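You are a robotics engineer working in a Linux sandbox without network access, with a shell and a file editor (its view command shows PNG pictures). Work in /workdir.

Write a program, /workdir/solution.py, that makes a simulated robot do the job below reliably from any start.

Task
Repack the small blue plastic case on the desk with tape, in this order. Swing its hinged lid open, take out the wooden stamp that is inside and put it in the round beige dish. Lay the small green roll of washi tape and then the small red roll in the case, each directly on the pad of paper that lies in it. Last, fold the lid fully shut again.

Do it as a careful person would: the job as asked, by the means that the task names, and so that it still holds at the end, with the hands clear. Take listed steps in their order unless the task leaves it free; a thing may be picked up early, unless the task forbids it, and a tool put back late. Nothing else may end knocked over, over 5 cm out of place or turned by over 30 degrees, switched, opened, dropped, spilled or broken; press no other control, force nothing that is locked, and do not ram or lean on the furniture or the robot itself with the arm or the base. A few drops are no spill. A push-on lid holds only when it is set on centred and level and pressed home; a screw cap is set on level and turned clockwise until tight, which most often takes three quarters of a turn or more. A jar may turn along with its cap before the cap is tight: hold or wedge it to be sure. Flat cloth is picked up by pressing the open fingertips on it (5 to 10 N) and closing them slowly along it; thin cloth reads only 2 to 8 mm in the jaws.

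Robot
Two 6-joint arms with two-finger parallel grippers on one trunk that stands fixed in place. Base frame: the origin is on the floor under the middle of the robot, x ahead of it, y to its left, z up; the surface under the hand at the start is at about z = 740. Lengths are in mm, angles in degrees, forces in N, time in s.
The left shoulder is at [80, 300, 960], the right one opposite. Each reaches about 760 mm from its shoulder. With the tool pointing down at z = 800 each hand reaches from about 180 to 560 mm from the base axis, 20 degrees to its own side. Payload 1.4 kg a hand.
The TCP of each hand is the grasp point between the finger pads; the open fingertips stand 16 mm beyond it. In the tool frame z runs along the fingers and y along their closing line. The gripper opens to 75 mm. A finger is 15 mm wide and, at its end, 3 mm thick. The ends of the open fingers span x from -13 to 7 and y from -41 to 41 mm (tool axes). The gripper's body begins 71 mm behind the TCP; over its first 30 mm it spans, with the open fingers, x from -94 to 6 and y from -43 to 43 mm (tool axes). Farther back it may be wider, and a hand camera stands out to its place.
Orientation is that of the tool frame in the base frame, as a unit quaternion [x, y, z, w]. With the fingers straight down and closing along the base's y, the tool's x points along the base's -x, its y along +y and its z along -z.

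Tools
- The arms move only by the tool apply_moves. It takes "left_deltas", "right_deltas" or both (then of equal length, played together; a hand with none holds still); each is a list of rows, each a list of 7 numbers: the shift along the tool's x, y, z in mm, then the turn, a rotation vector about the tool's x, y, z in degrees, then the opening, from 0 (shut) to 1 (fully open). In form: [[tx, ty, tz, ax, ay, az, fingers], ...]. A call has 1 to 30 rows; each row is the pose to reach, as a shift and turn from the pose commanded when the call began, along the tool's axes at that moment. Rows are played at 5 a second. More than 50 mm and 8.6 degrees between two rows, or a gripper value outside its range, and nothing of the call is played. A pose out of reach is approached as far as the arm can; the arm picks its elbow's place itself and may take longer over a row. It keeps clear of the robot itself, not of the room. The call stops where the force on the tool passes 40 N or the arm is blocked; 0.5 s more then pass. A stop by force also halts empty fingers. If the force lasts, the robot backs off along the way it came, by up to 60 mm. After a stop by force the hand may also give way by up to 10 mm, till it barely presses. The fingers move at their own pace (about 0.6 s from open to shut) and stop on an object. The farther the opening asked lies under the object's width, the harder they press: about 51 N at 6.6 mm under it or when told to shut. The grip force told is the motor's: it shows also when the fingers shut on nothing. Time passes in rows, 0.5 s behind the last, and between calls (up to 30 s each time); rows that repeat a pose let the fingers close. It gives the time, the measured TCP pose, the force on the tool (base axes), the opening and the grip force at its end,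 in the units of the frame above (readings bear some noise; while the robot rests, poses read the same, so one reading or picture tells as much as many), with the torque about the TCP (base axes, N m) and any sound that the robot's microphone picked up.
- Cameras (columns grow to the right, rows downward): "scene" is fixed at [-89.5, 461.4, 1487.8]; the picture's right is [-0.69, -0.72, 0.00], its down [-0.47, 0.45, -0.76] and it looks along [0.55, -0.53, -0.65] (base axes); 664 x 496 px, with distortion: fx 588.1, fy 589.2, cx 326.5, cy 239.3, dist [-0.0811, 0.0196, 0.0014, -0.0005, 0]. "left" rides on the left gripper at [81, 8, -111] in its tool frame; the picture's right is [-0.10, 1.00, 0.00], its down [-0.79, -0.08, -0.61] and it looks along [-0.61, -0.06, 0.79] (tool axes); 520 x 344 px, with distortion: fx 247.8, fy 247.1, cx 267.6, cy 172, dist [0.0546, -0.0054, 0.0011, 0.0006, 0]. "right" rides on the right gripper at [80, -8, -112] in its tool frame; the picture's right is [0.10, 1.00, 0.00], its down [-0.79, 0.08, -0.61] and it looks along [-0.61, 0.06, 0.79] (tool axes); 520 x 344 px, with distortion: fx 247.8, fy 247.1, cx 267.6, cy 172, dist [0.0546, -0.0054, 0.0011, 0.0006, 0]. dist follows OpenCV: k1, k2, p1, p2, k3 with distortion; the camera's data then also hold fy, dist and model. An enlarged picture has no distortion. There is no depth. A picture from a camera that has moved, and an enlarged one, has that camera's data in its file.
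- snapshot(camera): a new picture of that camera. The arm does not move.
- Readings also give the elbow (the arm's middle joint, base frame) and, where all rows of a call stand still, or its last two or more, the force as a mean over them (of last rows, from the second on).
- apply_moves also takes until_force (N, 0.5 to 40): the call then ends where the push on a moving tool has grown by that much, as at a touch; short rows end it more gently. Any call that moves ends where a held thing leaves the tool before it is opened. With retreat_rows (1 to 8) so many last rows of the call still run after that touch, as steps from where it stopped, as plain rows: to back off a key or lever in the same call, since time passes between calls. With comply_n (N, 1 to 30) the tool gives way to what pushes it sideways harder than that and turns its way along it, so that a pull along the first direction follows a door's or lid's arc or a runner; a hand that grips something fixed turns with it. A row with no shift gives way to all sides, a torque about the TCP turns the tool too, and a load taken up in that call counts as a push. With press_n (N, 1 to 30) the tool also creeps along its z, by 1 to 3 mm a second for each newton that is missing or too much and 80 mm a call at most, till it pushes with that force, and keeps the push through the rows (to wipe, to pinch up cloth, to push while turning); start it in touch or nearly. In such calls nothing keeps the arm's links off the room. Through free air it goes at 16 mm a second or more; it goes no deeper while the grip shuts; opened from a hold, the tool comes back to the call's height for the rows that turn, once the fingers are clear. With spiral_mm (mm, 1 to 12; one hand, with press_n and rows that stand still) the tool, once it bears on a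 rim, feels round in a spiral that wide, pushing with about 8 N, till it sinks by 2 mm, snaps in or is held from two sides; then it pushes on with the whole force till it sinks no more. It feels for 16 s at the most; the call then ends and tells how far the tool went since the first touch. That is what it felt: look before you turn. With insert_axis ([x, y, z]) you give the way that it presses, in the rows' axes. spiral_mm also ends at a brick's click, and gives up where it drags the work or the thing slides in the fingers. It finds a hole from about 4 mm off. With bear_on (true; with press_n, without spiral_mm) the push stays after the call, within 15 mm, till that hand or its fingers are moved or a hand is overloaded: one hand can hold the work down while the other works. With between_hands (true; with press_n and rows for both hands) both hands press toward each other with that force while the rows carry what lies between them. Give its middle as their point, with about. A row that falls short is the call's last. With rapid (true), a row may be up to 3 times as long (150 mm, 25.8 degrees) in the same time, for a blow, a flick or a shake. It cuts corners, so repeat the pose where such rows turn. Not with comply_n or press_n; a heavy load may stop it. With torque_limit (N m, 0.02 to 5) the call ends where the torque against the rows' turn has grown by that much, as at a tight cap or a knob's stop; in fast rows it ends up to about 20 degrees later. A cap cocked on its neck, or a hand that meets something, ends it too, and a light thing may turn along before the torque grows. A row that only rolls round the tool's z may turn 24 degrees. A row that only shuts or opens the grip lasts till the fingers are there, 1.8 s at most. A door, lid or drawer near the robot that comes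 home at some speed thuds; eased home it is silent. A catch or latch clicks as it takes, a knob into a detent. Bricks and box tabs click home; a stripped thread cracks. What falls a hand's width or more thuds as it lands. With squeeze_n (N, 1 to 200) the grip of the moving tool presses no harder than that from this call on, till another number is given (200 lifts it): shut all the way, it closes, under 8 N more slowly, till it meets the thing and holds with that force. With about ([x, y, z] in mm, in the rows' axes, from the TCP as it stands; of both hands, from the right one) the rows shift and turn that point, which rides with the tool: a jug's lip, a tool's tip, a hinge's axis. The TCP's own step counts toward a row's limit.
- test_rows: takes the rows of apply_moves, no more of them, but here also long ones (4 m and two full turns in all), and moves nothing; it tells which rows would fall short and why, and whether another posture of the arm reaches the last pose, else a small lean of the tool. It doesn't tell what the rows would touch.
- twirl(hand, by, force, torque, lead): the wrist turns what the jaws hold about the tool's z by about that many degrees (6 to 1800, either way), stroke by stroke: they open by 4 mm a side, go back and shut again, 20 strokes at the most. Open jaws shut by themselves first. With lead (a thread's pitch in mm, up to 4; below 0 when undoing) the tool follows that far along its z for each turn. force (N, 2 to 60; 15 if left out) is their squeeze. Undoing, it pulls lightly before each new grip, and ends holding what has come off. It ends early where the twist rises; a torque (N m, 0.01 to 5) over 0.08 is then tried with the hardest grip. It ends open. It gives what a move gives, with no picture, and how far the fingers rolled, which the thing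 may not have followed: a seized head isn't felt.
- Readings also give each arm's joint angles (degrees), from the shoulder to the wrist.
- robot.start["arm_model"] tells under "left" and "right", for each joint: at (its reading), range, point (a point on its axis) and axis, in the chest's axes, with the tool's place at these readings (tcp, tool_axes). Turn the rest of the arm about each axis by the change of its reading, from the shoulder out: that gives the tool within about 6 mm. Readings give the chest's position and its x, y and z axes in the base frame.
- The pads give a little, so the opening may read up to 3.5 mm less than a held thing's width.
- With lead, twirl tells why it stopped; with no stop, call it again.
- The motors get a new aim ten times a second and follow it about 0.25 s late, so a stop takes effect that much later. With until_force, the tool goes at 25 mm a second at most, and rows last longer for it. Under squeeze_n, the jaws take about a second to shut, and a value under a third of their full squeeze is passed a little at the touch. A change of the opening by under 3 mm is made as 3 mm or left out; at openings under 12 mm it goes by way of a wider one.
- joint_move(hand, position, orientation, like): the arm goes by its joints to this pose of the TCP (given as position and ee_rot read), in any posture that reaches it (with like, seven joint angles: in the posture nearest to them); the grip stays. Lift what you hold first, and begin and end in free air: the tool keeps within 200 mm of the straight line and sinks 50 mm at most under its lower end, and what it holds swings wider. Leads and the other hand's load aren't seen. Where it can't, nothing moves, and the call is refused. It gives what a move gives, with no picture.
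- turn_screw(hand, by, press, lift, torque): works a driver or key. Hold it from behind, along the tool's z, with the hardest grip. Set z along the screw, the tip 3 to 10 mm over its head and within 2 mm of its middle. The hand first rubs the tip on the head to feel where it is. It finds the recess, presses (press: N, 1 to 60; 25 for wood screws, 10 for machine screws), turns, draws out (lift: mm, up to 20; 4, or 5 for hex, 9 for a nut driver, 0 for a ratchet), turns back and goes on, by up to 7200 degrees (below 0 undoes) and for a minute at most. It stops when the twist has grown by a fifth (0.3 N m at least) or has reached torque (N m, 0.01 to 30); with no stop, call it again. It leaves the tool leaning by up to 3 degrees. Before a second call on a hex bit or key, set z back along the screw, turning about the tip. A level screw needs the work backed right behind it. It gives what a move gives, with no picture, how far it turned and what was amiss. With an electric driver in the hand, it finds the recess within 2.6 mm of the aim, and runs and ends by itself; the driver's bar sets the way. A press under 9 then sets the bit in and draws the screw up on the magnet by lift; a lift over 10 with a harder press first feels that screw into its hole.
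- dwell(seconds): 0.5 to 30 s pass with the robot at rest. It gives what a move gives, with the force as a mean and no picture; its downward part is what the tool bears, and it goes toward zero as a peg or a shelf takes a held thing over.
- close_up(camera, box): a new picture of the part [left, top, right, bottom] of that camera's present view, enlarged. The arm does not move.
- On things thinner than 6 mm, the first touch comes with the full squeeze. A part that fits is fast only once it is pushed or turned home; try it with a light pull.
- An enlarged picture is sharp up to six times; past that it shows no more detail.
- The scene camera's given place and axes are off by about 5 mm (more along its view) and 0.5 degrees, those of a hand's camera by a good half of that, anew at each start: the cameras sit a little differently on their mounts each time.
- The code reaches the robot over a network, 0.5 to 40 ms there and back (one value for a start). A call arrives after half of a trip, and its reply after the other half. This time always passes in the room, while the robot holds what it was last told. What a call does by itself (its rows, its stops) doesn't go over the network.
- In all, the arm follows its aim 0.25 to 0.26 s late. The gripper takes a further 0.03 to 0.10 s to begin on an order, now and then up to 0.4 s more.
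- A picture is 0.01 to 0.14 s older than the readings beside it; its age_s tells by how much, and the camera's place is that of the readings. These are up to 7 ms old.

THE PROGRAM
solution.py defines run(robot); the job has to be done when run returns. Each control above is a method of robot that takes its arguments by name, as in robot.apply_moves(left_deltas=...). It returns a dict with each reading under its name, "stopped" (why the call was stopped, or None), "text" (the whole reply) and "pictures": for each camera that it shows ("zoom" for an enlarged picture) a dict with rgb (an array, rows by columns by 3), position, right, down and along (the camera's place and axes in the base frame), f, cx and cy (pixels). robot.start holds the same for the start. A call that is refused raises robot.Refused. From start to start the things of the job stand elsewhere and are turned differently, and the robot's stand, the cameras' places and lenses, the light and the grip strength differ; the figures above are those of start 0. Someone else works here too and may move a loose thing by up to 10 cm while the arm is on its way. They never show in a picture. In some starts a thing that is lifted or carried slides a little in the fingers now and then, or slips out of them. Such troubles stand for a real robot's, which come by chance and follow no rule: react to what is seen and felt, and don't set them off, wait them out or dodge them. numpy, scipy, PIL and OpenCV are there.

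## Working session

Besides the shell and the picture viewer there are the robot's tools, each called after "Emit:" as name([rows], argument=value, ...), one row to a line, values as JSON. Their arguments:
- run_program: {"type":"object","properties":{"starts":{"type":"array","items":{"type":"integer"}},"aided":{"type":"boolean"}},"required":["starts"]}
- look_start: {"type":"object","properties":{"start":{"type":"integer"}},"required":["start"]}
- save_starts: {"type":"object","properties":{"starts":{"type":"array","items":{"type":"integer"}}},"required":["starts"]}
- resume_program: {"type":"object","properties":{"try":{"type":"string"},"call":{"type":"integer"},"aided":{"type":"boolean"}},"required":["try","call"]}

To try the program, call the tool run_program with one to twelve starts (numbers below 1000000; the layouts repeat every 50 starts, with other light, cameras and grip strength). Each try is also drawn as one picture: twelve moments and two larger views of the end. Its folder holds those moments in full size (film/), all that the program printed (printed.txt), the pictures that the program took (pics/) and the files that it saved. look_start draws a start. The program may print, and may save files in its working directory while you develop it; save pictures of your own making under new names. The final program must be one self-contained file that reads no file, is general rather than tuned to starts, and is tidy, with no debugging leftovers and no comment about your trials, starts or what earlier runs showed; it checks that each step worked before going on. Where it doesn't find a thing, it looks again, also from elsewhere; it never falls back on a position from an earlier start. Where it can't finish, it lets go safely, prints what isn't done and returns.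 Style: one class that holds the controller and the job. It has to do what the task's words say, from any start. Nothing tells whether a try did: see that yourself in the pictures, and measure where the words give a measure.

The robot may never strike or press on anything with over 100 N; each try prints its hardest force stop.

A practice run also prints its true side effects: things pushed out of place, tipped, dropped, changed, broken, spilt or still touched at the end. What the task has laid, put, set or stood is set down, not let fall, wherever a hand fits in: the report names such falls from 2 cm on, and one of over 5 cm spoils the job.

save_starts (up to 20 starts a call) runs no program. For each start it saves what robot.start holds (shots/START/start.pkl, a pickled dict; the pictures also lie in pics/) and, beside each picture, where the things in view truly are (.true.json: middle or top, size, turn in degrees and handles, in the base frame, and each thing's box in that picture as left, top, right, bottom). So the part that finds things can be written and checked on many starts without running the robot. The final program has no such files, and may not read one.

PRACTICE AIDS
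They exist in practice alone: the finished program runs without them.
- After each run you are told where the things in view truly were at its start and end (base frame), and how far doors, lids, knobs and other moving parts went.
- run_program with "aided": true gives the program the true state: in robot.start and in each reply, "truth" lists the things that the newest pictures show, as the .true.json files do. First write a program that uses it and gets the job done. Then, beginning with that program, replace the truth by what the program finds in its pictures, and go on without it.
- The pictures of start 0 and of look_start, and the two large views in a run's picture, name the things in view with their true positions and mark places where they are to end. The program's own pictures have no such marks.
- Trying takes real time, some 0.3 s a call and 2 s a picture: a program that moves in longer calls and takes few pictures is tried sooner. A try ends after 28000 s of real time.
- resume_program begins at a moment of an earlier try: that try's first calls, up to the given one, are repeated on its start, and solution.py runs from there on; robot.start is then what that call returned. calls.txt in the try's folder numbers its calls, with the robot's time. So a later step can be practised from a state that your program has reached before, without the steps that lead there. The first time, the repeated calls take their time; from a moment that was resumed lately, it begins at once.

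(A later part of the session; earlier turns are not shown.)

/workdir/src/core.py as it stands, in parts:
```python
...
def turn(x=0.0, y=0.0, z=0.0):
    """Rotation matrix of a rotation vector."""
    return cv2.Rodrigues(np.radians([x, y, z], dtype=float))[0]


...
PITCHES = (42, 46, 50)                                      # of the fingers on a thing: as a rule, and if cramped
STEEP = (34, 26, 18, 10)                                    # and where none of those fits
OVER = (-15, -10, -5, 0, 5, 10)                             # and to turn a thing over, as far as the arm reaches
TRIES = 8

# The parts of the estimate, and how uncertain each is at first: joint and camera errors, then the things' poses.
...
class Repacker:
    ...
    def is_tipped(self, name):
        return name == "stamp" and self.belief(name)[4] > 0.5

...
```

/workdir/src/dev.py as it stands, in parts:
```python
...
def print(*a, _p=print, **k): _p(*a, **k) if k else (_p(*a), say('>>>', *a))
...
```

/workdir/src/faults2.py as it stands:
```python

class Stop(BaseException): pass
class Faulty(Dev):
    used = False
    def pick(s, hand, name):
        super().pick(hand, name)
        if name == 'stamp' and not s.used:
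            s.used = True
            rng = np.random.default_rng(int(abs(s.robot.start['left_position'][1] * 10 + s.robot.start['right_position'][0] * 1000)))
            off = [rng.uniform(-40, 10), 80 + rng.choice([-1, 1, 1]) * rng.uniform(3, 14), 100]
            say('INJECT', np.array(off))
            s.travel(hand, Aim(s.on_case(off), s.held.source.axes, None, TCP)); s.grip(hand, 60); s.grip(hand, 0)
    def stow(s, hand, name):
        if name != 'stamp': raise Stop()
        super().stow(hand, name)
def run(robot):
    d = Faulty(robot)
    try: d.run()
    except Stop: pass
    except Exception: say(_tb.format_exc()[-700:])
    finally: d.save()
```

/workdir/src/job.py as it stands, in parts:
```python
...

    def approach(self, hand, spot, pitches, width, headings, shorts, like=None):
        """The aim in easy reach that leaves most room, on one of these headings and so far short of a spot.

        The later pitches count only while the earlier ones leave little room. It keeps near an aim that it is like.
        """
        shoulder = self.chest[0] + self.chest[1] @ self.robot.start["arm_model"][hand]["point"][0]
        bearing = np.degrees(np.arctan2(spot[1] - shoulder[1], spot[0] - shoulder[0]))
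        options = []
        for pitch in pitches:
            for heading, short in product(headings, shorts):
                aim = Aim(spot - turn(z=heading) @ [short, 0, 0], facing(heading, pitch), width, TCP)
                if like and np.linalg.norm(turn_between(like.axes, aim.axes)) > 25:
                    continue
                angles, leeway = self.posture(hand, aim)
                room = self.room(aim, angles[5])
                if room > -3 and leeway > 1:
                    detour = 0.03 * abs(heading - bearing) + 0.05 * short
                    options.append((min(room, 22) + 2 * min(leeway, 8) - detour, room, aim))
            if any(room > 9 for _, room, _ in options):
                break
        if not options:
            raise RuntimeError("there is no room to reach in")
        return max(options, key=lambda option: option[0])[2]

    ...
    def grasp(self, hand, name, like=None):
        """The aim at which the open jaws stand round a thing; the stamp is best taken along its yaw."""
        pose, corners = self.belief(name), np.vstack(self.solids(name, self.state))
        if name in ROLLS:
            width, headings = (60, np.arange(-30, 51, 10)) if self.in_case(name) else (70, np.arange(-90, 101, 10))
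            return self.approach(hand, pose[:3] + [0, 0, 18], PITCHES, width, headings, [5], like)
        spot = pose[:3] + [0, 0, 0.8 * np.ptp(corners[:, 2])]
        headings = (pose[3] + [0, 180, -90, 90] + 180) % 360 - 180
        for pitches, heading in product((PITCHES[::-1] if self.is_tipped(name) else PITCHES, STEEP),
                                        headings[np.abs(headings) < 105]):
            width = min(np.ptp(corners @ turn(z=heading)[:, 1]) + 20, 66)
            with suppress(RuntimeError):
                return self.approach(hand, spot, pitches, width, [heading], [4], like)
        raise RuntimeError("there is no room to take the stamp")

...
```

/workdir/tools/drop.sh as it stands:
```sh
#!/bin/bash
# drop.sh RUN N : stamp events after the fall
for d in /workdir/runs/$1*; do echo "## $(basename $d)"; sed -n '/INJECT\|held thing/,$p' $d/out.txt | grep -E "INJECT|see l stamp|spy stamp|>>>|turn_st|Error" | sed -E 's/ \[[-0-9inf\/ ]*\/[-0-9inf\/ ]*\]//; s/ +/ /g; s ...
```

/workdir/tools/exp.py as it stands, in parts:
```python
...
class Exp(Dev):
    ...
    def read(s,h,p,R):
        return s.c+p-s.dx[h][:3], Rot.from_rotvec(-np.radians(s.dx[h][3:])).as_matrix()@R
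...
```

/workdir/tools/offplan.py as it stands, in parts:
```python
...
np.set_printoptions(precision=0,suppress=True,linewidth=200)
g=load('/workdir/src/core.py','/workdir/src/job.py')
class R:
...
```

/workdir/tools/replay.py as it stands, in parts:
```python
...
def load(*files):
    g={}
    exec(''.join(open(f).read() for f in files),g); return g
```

```bash
cd /workdir; python - <<'E'
def rep(a,b):
    global s
    assert s.count(a)==1,(s.count(a),a)
    s=s.replace(a,b)
s=open('src/job.py').read()
rep('''    def approach(self, hand, spot, pitches, width, headings, shorts, like=None):
''','''    def approach(self, hand, spot, pitches, width, headings, shorts, like=None, least=BRUSH):
''')
rep('''                if room > -3 and leeway > 1:
                    detour = 0.03 * abs(heading - bearing) + 0.05 * short
                    options.append((min(room, 22) + 2 * min(leeway, 8) - detour, room, aim))
''','''                if room > least and leeway > 0:
                    detour = 0.03 * abs(heading - bearing) + 0.05 * short
                    options.append((min(room, 22) + 3 * min(room, 0) + 2 * min(leeway, 8) - detour, room, aim))
''')
a=s.index("        for pitches, heading in product((PITCHES[::-1]"); b=s.index('        raise RuntimeError("there is no room to take the stamp")')
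s=s[:a]+'''        pitches = PITCHES[::-1] if self.is_tipped(name) else PITCHES
        for least, heading in product((-3, BRUSH), headings[np.abs(headings) < 105]):
            width = min(np.ptp(corners @ turn(z=heading)[:, 1]) + 20, 66)
            with suppress(RuntimeError):
                return self.approach(hand, spot, pitches, width, [heading], [4], like, least)
'''+s[b:]
open('src/job.py','w').write(s)
s=open('src/core.py').read()
rep('''STEEP = (34, 26, 18, 10)                                    # and where none of those fits
''','')
rep('''TRIES = 8
''','''BRUSH = -11                                                 # the least room in which a hand still slips past a thing
TRIES = 8
''')
open('src/core.py','w').write(s)
E
grep -n "STEEP\|PIVOT\|LOOSE" src/core.py src/job.py; sed -n 103,112p src/core.py; python tools/offplan.py | cut -c1-150 | head -12; cat src/core.py src/job.py src/dev.py src/faults2.py > solution.py; python -c "import solution"
```

```text
# The handling.
SQUEEZE, GRIP = 8.0, 18.0                                   # on the case between both hands, on a thing in the jaws
PRESS, PRESS_REACH = 30.0, 92.0                             # on the standing case, and how far beyond it to command
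PRIES = ((29, 2), (22, 4), (22, 5.5), (26, 5), (20, 6))     # where the pressing finger stands, and its forward push
PITCHES = (42, 46, 50)                                      # of the fingers on a thing: as a rule, and if cramped
OVER = (-15, -10, -5, 0, 5, 10)                             # and to turn a thing over, as far as the arm reaches
BRUSH = -11                                                 # the least room in which a hand still slips past a thing
TRIES = 8

0 [410, 20] h   0 p42 r 12 m 59 | h -10 p42 r 32 m 19 | h  40 p42 r 33 m 22 | h  20 p42 r  8 m 61 | h   0 p42 r 20 m 54 | h -10 p42 r 13 m 52
1 [460, 20] h   0 p42 r 12 m 62 | h -10 p42 r 38 m 31 | h  10 p42 r 43 m 20 | h  20 p42 r  8 m 69 | h  10 p42 r 46 m 59 | h -10 p42 r 13 m 54
2 [410, 20] h   0 p42 r 12 m 59 | h -20 p42 r 50 m 37 | h  60 p42 r 24 m 19 | h  20 p42 r  8 m 61 | h  70 p42 r 25 m 54 | h -10 p42 r 13 m 52
3 [460, 20] h   0 p42 r 12 m 62 | h -20 p42 r 56 m 27 | h  10 p42 r 63 m 26 | h  20 p42 r  8 m 69 | h  20 p42 r 53 m 50 | h -10 p42 r 13 m 54
4 [510, -30] h   0 p42 r 12 m 46 | h -20 p42 r 59 m 61 | h   0 p42 r 96 m 40 | h  20 p42 r  8 m 71 | h -10 p42 r 62 m 69 | h -10 p42 r 13 m 58
5 [460, 70] h   0 p42 r 12 m 65 | h -10 p42 r 25 m 17 | h  60 p42 r 27 m 49 | h  20 p42 r  8 m 66 | h  30 p42 r 23 m 18 | h -10 p42 r 13 m 52
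6 [510, -30] h   0 p42 r 12 m 46 | h -20 p42 r 58 m 48 | h  10 p42 r 29 m 65 | h  20 p42 r  8 m 71 | h  10 p42 r 63 m 25 | h -10 p42 r 13 m 58
7 [460, -30] h   0 p42 r 12 m 59 | h   0 p42 r 23 m 15 | h   0 p42 r 76 m 27 | h  20 p42 r  8 m 60 | h   0 p42 r 30 m 65 | h -10 p42 r 13 m 56
8 [460, -30] h   0 p42 r 12 m 59 | h -20 p42 r 42 m 34 | h  10 p42 r 76 m 28 | h  20 p42 r  8 m 60 | h -10 p42 r 58 m 57 | h -10 p42 r 13 m 56
9 [460, 70] h   0 p42 r 12 m 65 | h   0 p42 r 54 m 22 | h  20 p42 r 26 m 62 | h  20 p42 r  8 m 66 | h  30 p42 r 45 m 38 | h -10 p42 r 13 m 52
10 [460, 20] h   0 p42 r 12 m 62 | h -20 p42 r 73 m 32 | h  20 p42 r 29 m 48 | h  20 p42 r  8 m 69 | h   0 p42 r 83 m 50 | h -10 p42 r 13 m 54
11 [460, 20] h   0 p42 r 12 m 62 | h -10 p42 r 72 m 35 | h  10 p42 r 73 m 28 | h  20 p42 r  8 m 69 | h   0 p42 r 28 m 66 | h -10 p42 r 13 m 54
```

Emit:
run_program(starts=[80,81,84,82], aided=true)

```text
start 80: the program ran to its end; ended at 241 s after 117 calls; force stops 0; side effects: none; picture: runs/062_start80/film.png
truly, at the start (base frame, mm): autumn leaves project case lid middle [459.0, 70.0, 798.0], turned to -0.0 degrees (shut 0.0, open 170.0); rubber stamp middle [460.0, 70.0, 771.0], turned -180.0 degrees; sorting dish middle [486.0, 293.0, 758.0], turned 167.0 degrees; washi tape middle [347.0, -57.0, 747.0], turned 153.0 degrees; paper pad middle [460.0, 70.0, 750.0], turned -90.0 degrees; washi tape middle [562.0, -211.0, 747.0], turned 57.0 degrees; class card middle [400.0, -330.0, 741.0], turned -180.0 degrees; sequin packet middle [536.0, 485.0, 875.0], turned 179.0 degrees; sequin packet middle [532.0, 487.0, 846.0], turned 180.0 degrees; sequin packet middle [536.0, 486.0, 817.0], turned 178.0 degrees; basket middle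 [535.0, 490.0, 802.0], turned -90.0 degrees; sequin packet middle [531.0, 493.0, 788.0], turned -179.0 degrees; stapler arm middle [635.0, 339.0, 781.0], turned to -0.0 degrees (shut 0.0, open 9.0); sequin packet middle [532.0, 489.0, 759.0], turned -178.0 degrees; coloured pencil middle [648.0, 214.0, 910.0], turned -176.0 degrees; coloured pencil middle [646.0, 198.0, 910.0], turned -117.0 degrees
truly, at the end (base frame, mm): autumn leaves project case lid middle [534.0, 66.0, 870.0], turned to 91.6 degrees (shut 0.0, open 170.0); rubber stamp middle [496.0, 309.0, 760.0], turned 179.0 degrees; sorting dish middle [497.0, 307.0, 758.0], turned -180.0 degrees; washi tape middle [347.0, -57.0, 747.0], turned 153.0 degrees; paper pad middle [469.0, 70.0, 750.0], turned -93.0 degrees; washi tape middle [562.0, -211.0, 747.0], turned 57.0 degrees; sequin packet middle [536.0, 485.0, 875.0], turned 179.0 degrees; sequin packet middle [532.0, 487.0, 846.0], turned 180.0 degrees; class card middle [400.0, -330.0, 741.0], turned -180.0 degrees; sequin packet middle [536.0, 486.0, 817.0], turned 178.0 degrees; basket middle [535.0, 490.0, 802.0], turned -90.0 degrees; sequin packet middle [531.0, 493.0, 788.0], turned -179.0 degrees; sequin packet middle [532.0, 489.0, 759.0], turned -178.0 degrees; stapler arm middle [635.0, 339.0, 781.0], turned to -0.0 degrees (shut 0.0, open 9.0); coloured pencil middle [648.0, 214.0, 910.0], turned -176.0 degrees; coloured pencil middle [646.0, 198.0, 910.0], turned -117.0 degrees
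truly, parts that move: autumn leaves project case lid turns from 0 (shut) to 170 (open) degrees: -0 at the start, -0 to 105.7 on the way, 91.6 at the end; stapler arm turns from 0 (shut) to 9 (open) degrees: -0 at the start, -0 to -0 on the way, -0 at the end
Trying to put the stamp in the dish: the jaws have lost what they held

start 81: the program ran to its end; ended at 232 s after 115 calls; force stops 0; side effects: none; picture: runs/062_start81/film.png
truly, at the start (base frame, mm): autumn leaves project case lid middle [459.0, -30.0, 798.0], turned to -0.0 degrees (shut 0.0, open 170.0); rubber stamp middle [460.0, -30.0, 771.0], turned -180.0 degrees; sorting dish middle [518.0, 143.0, 758.0], turned -87.0 degrees; washi tape middle [410.0, -187.0, 747.0], turned -107.0 degrees; paper pad middle [460.0, -30.0, 750.0], turned -90.0 degrees; washi tape middle [486.0, -247.0, 747.0], turned -21.0 degrees; sequin packet middle [536.0, 385.0, 875.0], turned 179.0 degrees; sequin packet middle [532.0, 387.0, 846.0], turned 180.0 degrees; sequin packet middle [536.0, 386.0, 817.0], turned 178.0 degrees; sequin packet middle [531.0, 393.0, 788.0], turned -179.0 degrees; basket middle [535.0, 390.0, 802.0], turned -90.0 degrees; class card middle [400.0, -430.0, 741.0], turned -180.0 degrees; sequin packet middle [532.0, 389.0, 759.0], turned -178.0 degrees; stapler arm middle [635.0, 239.0, 781.0], turned to -0.0 degrees (shut 0.0, open 9.0); stapler middle [635.0, 240.0, 756.0], turned -100.0 degrees; gel pen middle [655.0, -209.0, 979.0], turned -31.0 degrees
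truly, at the end (base frame, mm): autumn leaves project case lid middle [529.0, -29.0, 870.0], turned to 90.1 degrees (shut 0.0, open 170.0); rubber stamp middle [522.0, 144.0, 760.0], turned -108.0 degrees; sorting dish middle [520.0, 144.0, 758.0], turned -84.0 degrees; washi tape middle [410.0, -187.0, 747.0], turned -107.0 degrees; paper pad middle [467.0, -31.0, 750.0], turned -87.0 degrees; washi tape middle [486.0, -247.0, 747.0], turned -21.0 degrees; sequin packet middle [536.0, 385.0, 875.0], turned 179.0 degrees; sequin packet middle [532.0, 387.0, 846.0], turned 180.0 degrees; class card middle [400.0, -430.0, 741.0], turned -180.0 degrees; sequin packet middle [536.0, 386.0, 817.0], turned 178.0 degrees; basket middle [535.0, 390.0, 802.0], turned -90.0 degrees; sequin packet middle [531.0, 393.0, 788.0], turned -179.0 degrees; sequin packet middle [532.0, 389.0, 759.0], turned -178.0 degrees; stapler arm middle [635.0, 239.0, 781.0], turned to -0.0 degrees (shut 0.0, open 9.0); gel pen middle [655.0, -209.0, 979.0], turned -31.0 degrees; coloured pencil middle [648.0, 114.0, 910.0], turned -176.0 degrees
truly, parts that move: autumn leaves project case lid turns from 0 (shut) to 170 (open) degrees: -0 at the start, -0 to 104.9 on the way, 90.1 at the end; stapler arm turns from 0 (shut) to 9 (open) degrees: -0 at the start, -0 to -0 on the way, -0 at the end
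Trying to put the stamp in the dish: the jaws have lost what they held

start 84: the program ran to its end; ended at 315 s after 159 calls; force stops 0; side effects: none; picture: runs/062_start84/film.png
truly, at the start (base frame, mm): autumn leaves project case lid middle [459.0, 70.0, 798.0], turned to -0.0 degrees (shut 0.0, open 170.0); rubber stamp middle [460.0, 70.0, 771.0], turned -180.0 degrees; sorting dish middle [530.0, 252.0, 758.0], turned -7.0 degrees; washi tape middle [409.0, -168.0, 747.0], turned -101.0 degrees; paper pad middle [460.0, 70.0, 750.0], turned -90.0 degrees; washi tape middle [525.0, -77.0, 747.0], turned -164.0 degrees; class card middle [400.0, -330.0, 741.0], turned -180.0 degrees; sequin packet middle [536.0, 485.0, 875.0], turned 179.0 degrees; sequin packet middle [532.0, 487.0, 846.0], turned 180.0 degrees; sequin packet middle [536.0, 486.0, 817.0], turned 178.0 degrees; basket middle [535.0, 490.0, 802.0], turned -90.0 degrees; sequin packet middle [531.0, 493.0, 788.0], turned -179.0 degrees; stapler arm middle [635.0, 339.0, 781.0], turned to -0.0 degrees (shut 0.0, open 9.0); sequin packet middle [532.0, 489.0, 759.0], turned -178.0 degrees; coloured pencil middle [648.0, 214.0, 910.0], turned -176.0 degrees; coloured pencil middle [646.0, 198.0, 910.0], turned -117.0 degrees
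truly, at the end (base frame, mm): autumn leaves project case lid middle [574.0, 60.0, 852.0], turned to 130.5 degrees (shut 0.0, open 170.0); rubber stamp middle [532.0, 254.0, 760.0], turned 172.0 degrees; sorting dish middle [531.0, 253.0, 758.0], turned -7.0 degrees; washi tape middle [409.0, -168.0, 747.0], turned -101.0 degrees; paper pad middle [464.0, 66.0, 750.0], turned -93.0 degrees; washi tape middle [525.0, -77.0, 747.0], turned -164.0 degrees; sequin packet middle [536.0, 485.0, 875.0], turned 179.0 degrees; sequin packet middle [532.0, 487.0, 846.0], turned 180.0 degrees; class card middle [400.0, -330.0, 741.0], turned -180.0 degrees; sequin packet middle [536.0, 486.0, 817.0], turned 178.0 degrees; basket middle [535.0, 490.0, 802.0], turned -90.0 degrees; sequin packet middle [531.0, 493.0, 788.0], turned -179.0 degrees; sequin packet middle [532.0, 489.0, 759.0], turned -178.0 degrees; gel pen middle [655.0, -109.0, 979.0], turned -32.0 degrees; gel pen middle [670.0, -218.0, 1006.0], turned 180.0 degrees; gel pen middle [666.0, -140.0, 1006.0], turned -177.0 degrees
truly, parts that move: autumn leaves project case lid turns from 0 (shut) to 170 (open) degrees: -0 at the start, -0 to 130.5 on the way, 130.5 at the end; stapler arm turns from 0 (shut) to 9 (open) degrees: -0 at the start, -0 to -0 on the way, -0 at the end
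Trying to put the stamp in the dish: the jaws have lost what they held
Trying to put the stamp in the dish: something holds the arm back

start 82: the program ran to its end; ended at 571 s after 286 calls; force stops 0; side effects: none; picture: runs/062_start82/film.png
truly, at the start (base frame, mm): autumn leaves project case lid middle [459.0, 70.0, 798.0], turned to -0.0 degrees (shut 0.0, open 170.0); rubber stamp middle [460.0, 70.0, 771.0], turned -180.0 degrees; sorting dish middle [386.0, 374.0, 758.0], turned -3.0 degrees; washi tape middle [381.0, -151.0, 747.0], turned -48.0 degrees; paper pad middle [460.0, 70.0, 750.0], turned -90.0 degrees; washi tape middle [481.0, -243.0, 747.0], turned 5.0 degrees; class card middle [400.0, -330.0, 741.0], turned -180.0 degrees; sequin packet middle [536.0, 485.0, 875.0], turned 179.0 degrees; sequin packet middle [532.0, 487.0, 846.0], turned 180.0 degrees; sequin packet middle [536.0, 486.0, 817.0], turned 178.0 degrees; basket middle [535.0, 490.0, 802.0], turned -90.0 degrees; sequin packet middle [531.0, 493.0, 788.0], turned -179.0 degrees; stapler arm middle [635.0, 339.0, 781.0], turned to -0.0 degrees (shut 0.0, open 9.0); sequin packet middle [532.0, 489.0, 759.0], turned -178.0 degrees; coloured pencil middle [648.0, 214.0, 910.0], turned -176.0 degrees; project case middle [460.0, 70.0, 768.0], turned -90.0 degrees
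truly, at the end (base frame, mm): autumn leaves project case lid middle [524.0, 97.0, 870.0], turned to 94.6 degrees (shut 0.0, open 170.0); rubber stamp middle [390.0, 375.0, 760.0], turned -168.0 degrees; sorting dish middle [387.0, 375.0, 758.0], turned -4.0 degrees; washi tape middle [381.0, -151.0, 747.0], turned -48.0 degrees; paper pad middle [455.0, 96.0, 750.0], turned -90.0 degrees; washi tape middle [481.0, -243.0, 747.0], turned 5.0 degrees; sequin packet middle [536.0, 485.0, 875.0], turned 179.0 degrees; sequin packet middle [532.0, 487.0, 846.0], turned 180.0 degrees; class card middle [400.0, -330.0, 741.0], turned -180.0 degrees; sequin packet middle [536.0, 486.0, 817.0], turned 178.0 degrees; basket middle [535.0, 490.0, 802.0], turned -90.0 degrees; sequin packet middle [531.0, 493.0, 788.0], turned -179.0 degrees; gel pen middle [655.0, -109.0, 979.0], turned -31.0 degrees; gel pen middle [670.0, -218.0, 1006.0], turned 180.0 degrees; gel pen middle [667.0, -140.0, 1006.0], turned -177.0 degrees; gel pen middle [670.0, -250.0, 1006.0], turned 180.0 degrees
truly, parts that move: autumn leaves project case lid turns from 0 (shut) to 170 (open) degrees: -0 at the start, -0 to 105.1 on the way, 94.6 at the end; stapler arm turns from 0 (shut) to 9 (open) degrees: -0 at the start, -0 to -0 on the way, -0 at the end
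Trying to put the stamp in the dish: the jaws have lost what they held
Trying to put the stamp in the dish: the jaws missed the stamp
Trying to put the stamp in the dish: the jaws missed the stamp
Trying to put the stamp in the dish: the jaws missed the stamp
```

```bash
cd /workdir; tools/drop.sh 062 22
```

```text
## 062_start80
INJECT [5 86 100]
>>> : the jaws have lost what they held
#97 ok 0.97>0.96 [487 234 740 0 0] d [-5 13 0] yaw 177 tilt 0
#99 ok 0.95>0.97 [487 236 739 -0 0] d [-6 15 -0] yaw 177 tilt 0
## 062_start81
INJECT [9 83 100]
>>> : the jaws have lost what they held
#95 ok 0.96>0.96 [448 79 740 7 0] d [-5 -1 0] yaw -172 tilt 0
#97 ok 0.97>0.95 [448 80 739 7 0] d [-5 -0 -0] yaw -172 tilt 0
## 062_start82
INJECT [8 74 100]
>>> : the jaws have lost what they held
#99 ok 0.88>0.79 [458 98 756 101 2] d [-6 -13 0] yaw -175 tilt 90
#102 ok 0.88>0.79 [458 98 756 101 2] d [-6 -13 0] yaw -175 tilt 90
== turn_stamp left
#120 ok 0.68>0.57 [431 101 756 -0 3] d [-12 -14 -0] yaw 179 tilt 180
>>> : the jaws missed the stamp
#136 ok 0.89>0.72 [421 89 756 90 3] d [-10 -13 0] yaw -177 tilt 180
== turn_stamp left
#152 ok 0.89>0.85 [441 103 756 5 3] d [-5 -14 0] yaw 98 tilt 180
== turn_stamp left
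#169 ok 0.74>0.72 [447 105 756 -45 2] d [2 -15 0] yaw 93 tilt 135
>>> : the jaws missed the stamp
#185 ok 0.90>0.88 [422 118 756 0 3] d [-3 -13 0] yaw 93 tilt 180
== turn_stamp left
#201 ok 0.75>0.74 [438 115 756 -49 2] d [2 -15 0] yaw 90 tilt 130
>>> : the jaws missed the stamp
#217 ok 0.92>0.85 [439 130 756 220 1] d [-4 -15 0] yaw 58 tilt 90
== turn_stamp left
#234 ok 0.90>0.88 [432 113 756 -3 3] d [-4 -16 0] yaw -92 tilt 180
== turn_stamp left
#251 ok 0.91>0.92 [430 113 756 266 2] d [-4 -16 -0] yaw 177 tilt 90
## 062_start84
INJECT [1 70 100]
>>> : the jaws have lost what they held
#98 ok 0.89>0.88 [465 76 756 80 3] d [8 -10 0] yaw 173 tilt 180
>>> : something holds the arm back
#108 ok 0.89>0.86 [465 75 756 80 3] d [7 -7 0] yaw 171 tilt 180
== turn_stamp left
#124 ok 0.92>0.81 [451 84 756 271 2] d [7 -9 0] yaw 174 tilt 90
== turn_stamp left
#141 ok 0.96>0.95 [450 91 756 -186 0] d [6 -7 0] yaw 174 tilt 0
```

```bash
cd /workdir; sed -n '/INJECT/,$p' runs/062_start84/out.txt | sed -E 's/ \[[-0-9inf\/ ]*\/[-0-9inf\/ ]*\]//' | cut -c1-175 | sed -n 16,40p; python - <<'E'
import pickle
L=pickle.load(open('/workdir/runs/062_start84/log.pkl','rb'))
for i in range(96,112):
    r=L[i][2]; t=[t for t in r.get('truth',[]) if t['name'].endswith('case lid')]
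    print(i,L[i][0],r.get('left_joint angles'),t[0]['now'] if t else '')
E
ls runs/062_start84/film | tr '\n' ' '
```

```text
== pick left stamp
== sight left stamp
  #96 193.7 l tcp [403.6  89.8 890.1] err [-0.7  0.4 -0.5] defl 3 F [-4.1, 2.5, -0.8] w 75.0 0.1
#97 see l case ok 0.98>0.99 [461.4  60.1 740.1  -2.6  -0.   90.9] dpiv [  8.4 -12.1   0.1] dtab [  9.6 -12.3   0. ] lid 90.5
#98 see l stamp ok 0.89>0.88 [465.8  76.2 756.   80.8   3. ] d [  8.8 -10.8   0. ] yaw 173.0 tilt 180
  #99 200.6 l tcp [469.1  96.9 843.8] err [0.1 0.2 0.2] defl 3 F [-5.4, -0.3, -1.1] w 75.0 0.0
  #100 202.3 l tcp [466.7  89.1 806. ] err [-1.  1. -1.] defl 6 F [-1.9, 0.3, 1.0] w 66.0 0.1
  #101 203.7 l tcp [476.7  80.3 802.5] err [10.3  0.1 10.4] defl 20 F [0.1, 0.7, 3.7] w 66.0 0.0
>>> Trying to put the stamp in the dish: something holds the arm back
== back_off
  #102 205.6 l tcp [478.1  81.2 840.3] err [1.4 0.9 0.3] defl 7 F [4.0, -0.9, -0.6] w 66.0 0.0
  #103 206.7 r tcp [ 399.6 -206.2  931.6] err [-0.  -0.1  0.8] defl 5 F [-0.7, 0.1, -1.1] w 75.0 0.1
== stow left stamp
== sight left dish
  #104 213.0 l tcp [504.3 240.4 834. ] err [ 0.1 -0.3 -1. ] defl 6 F [0.4, -0.2, 1.5] w 75.0 0.0
#105 see l dish ok 0.92>0.92 [544.2 241.  739.9   0. ] d [ 14.2 -11.   -0.1] yaw -7.0 tilt 0
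== pick left stamp
== sight left stamp
  #106 217.3 l tcp [402.9  90.2 889.5] err [-1.1  0.8 -1.2] defl 3 F [-4.4, 2.0, -0.3] w 75.0 0.1
#107 see l case ok 0.94>0.78 [461.5  59.5 740.1  -3.3  -0.   91. ] dpiv [ 7.4 -7.6  0.1] dtab [-84.9  -2.8  36.1] lid 130.5
#108 see l stamp ok 0.89>0.86 [465.8  75.8 756.1  80.3   3. ] d [ 7.8 -7.2  0.1] yaw 171.0 tilt 180
  #109 224.1 l tcp [468.5  95.5 843.4] err [-0.8 -0.8 -0.3] defl 3 F [-5.4, 0.2, 0.9] w 75.0 0.1
  #110 225.8 l tcp [467.3  88.3 807.1] err [-0.5  0.6  0.1] defl 7 F [0.0, 0.6, 1.5] w 66.2 0.0
  #111 227.2 l tcp [466.   80.5 792. ] err [-0.5  0.7 -0. ] defl 7 F [-0.2, 0.4, 1.8] w 66.2 0.1
  #112 228.5 l tcp [466.   80.1 780.2] err [-0.5  0.3  0.1] defl 7 F [0.4, 0.2, 2.2] w 66.2 0.1
96 apply_moves [30.1, 28.3, 0.0, 89.6, 51.6, 90.8, 2.9] 90.5
97 snapshot None 90.5
98 snapshot None 90.5
99 apply_moves [15.4, 42.0, 0.0, 82.2, 52.6, 48.9, -80.4] 91.2
100 apply_moves [16.3, 45.5, 0.0, 85.5, 45.2, 48.6, -79.2] 91.2
101 apply_moves [16.9, 46.3, 0.0, 85.6, 41.3, 48.6, -77.7] 91.6
102 apply_moves [16.7, 42.7, 0.0, 82.0, 48.0, 48.4, -77.4] 91.9
103 apply_moves [16.7, 42.7, 0.0, 82.0, 48.0, 48.4, -77.4] 91.9
104 apply_moves [6.6, 36.8, 0.0, 90.0, 37.0, 92.8, 6.9] 130.5
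105 snapshot None 130.5
106 apply_moves [30.0, 28.3, 0.0, 89.5, 51.9, 90.9, 3.3] 130.5
107 snapshot None 130.5
108 snapshot None 130.5
109 apply_moves [15.8, 42.5, 0.0, 81.4, 53.1, 48.7, -81.4] 130.5
110 apply_moves [16.8, 45.8, 0.0, 84.8, 45.5, 48.7, -79.6] 130.5
111 apply_moves [17.7, 47.4, 0.0, 85.8, 42.0, 48.6, -78.3] 130.5
00_0s.png 01_1s.png 02_24s.png 03_44s.png 04_62s.png 05_93s.png 06_118s.png 07_154s.png 08_184s.png 09_217s.png 10_273s.png 11_315s.png 
```

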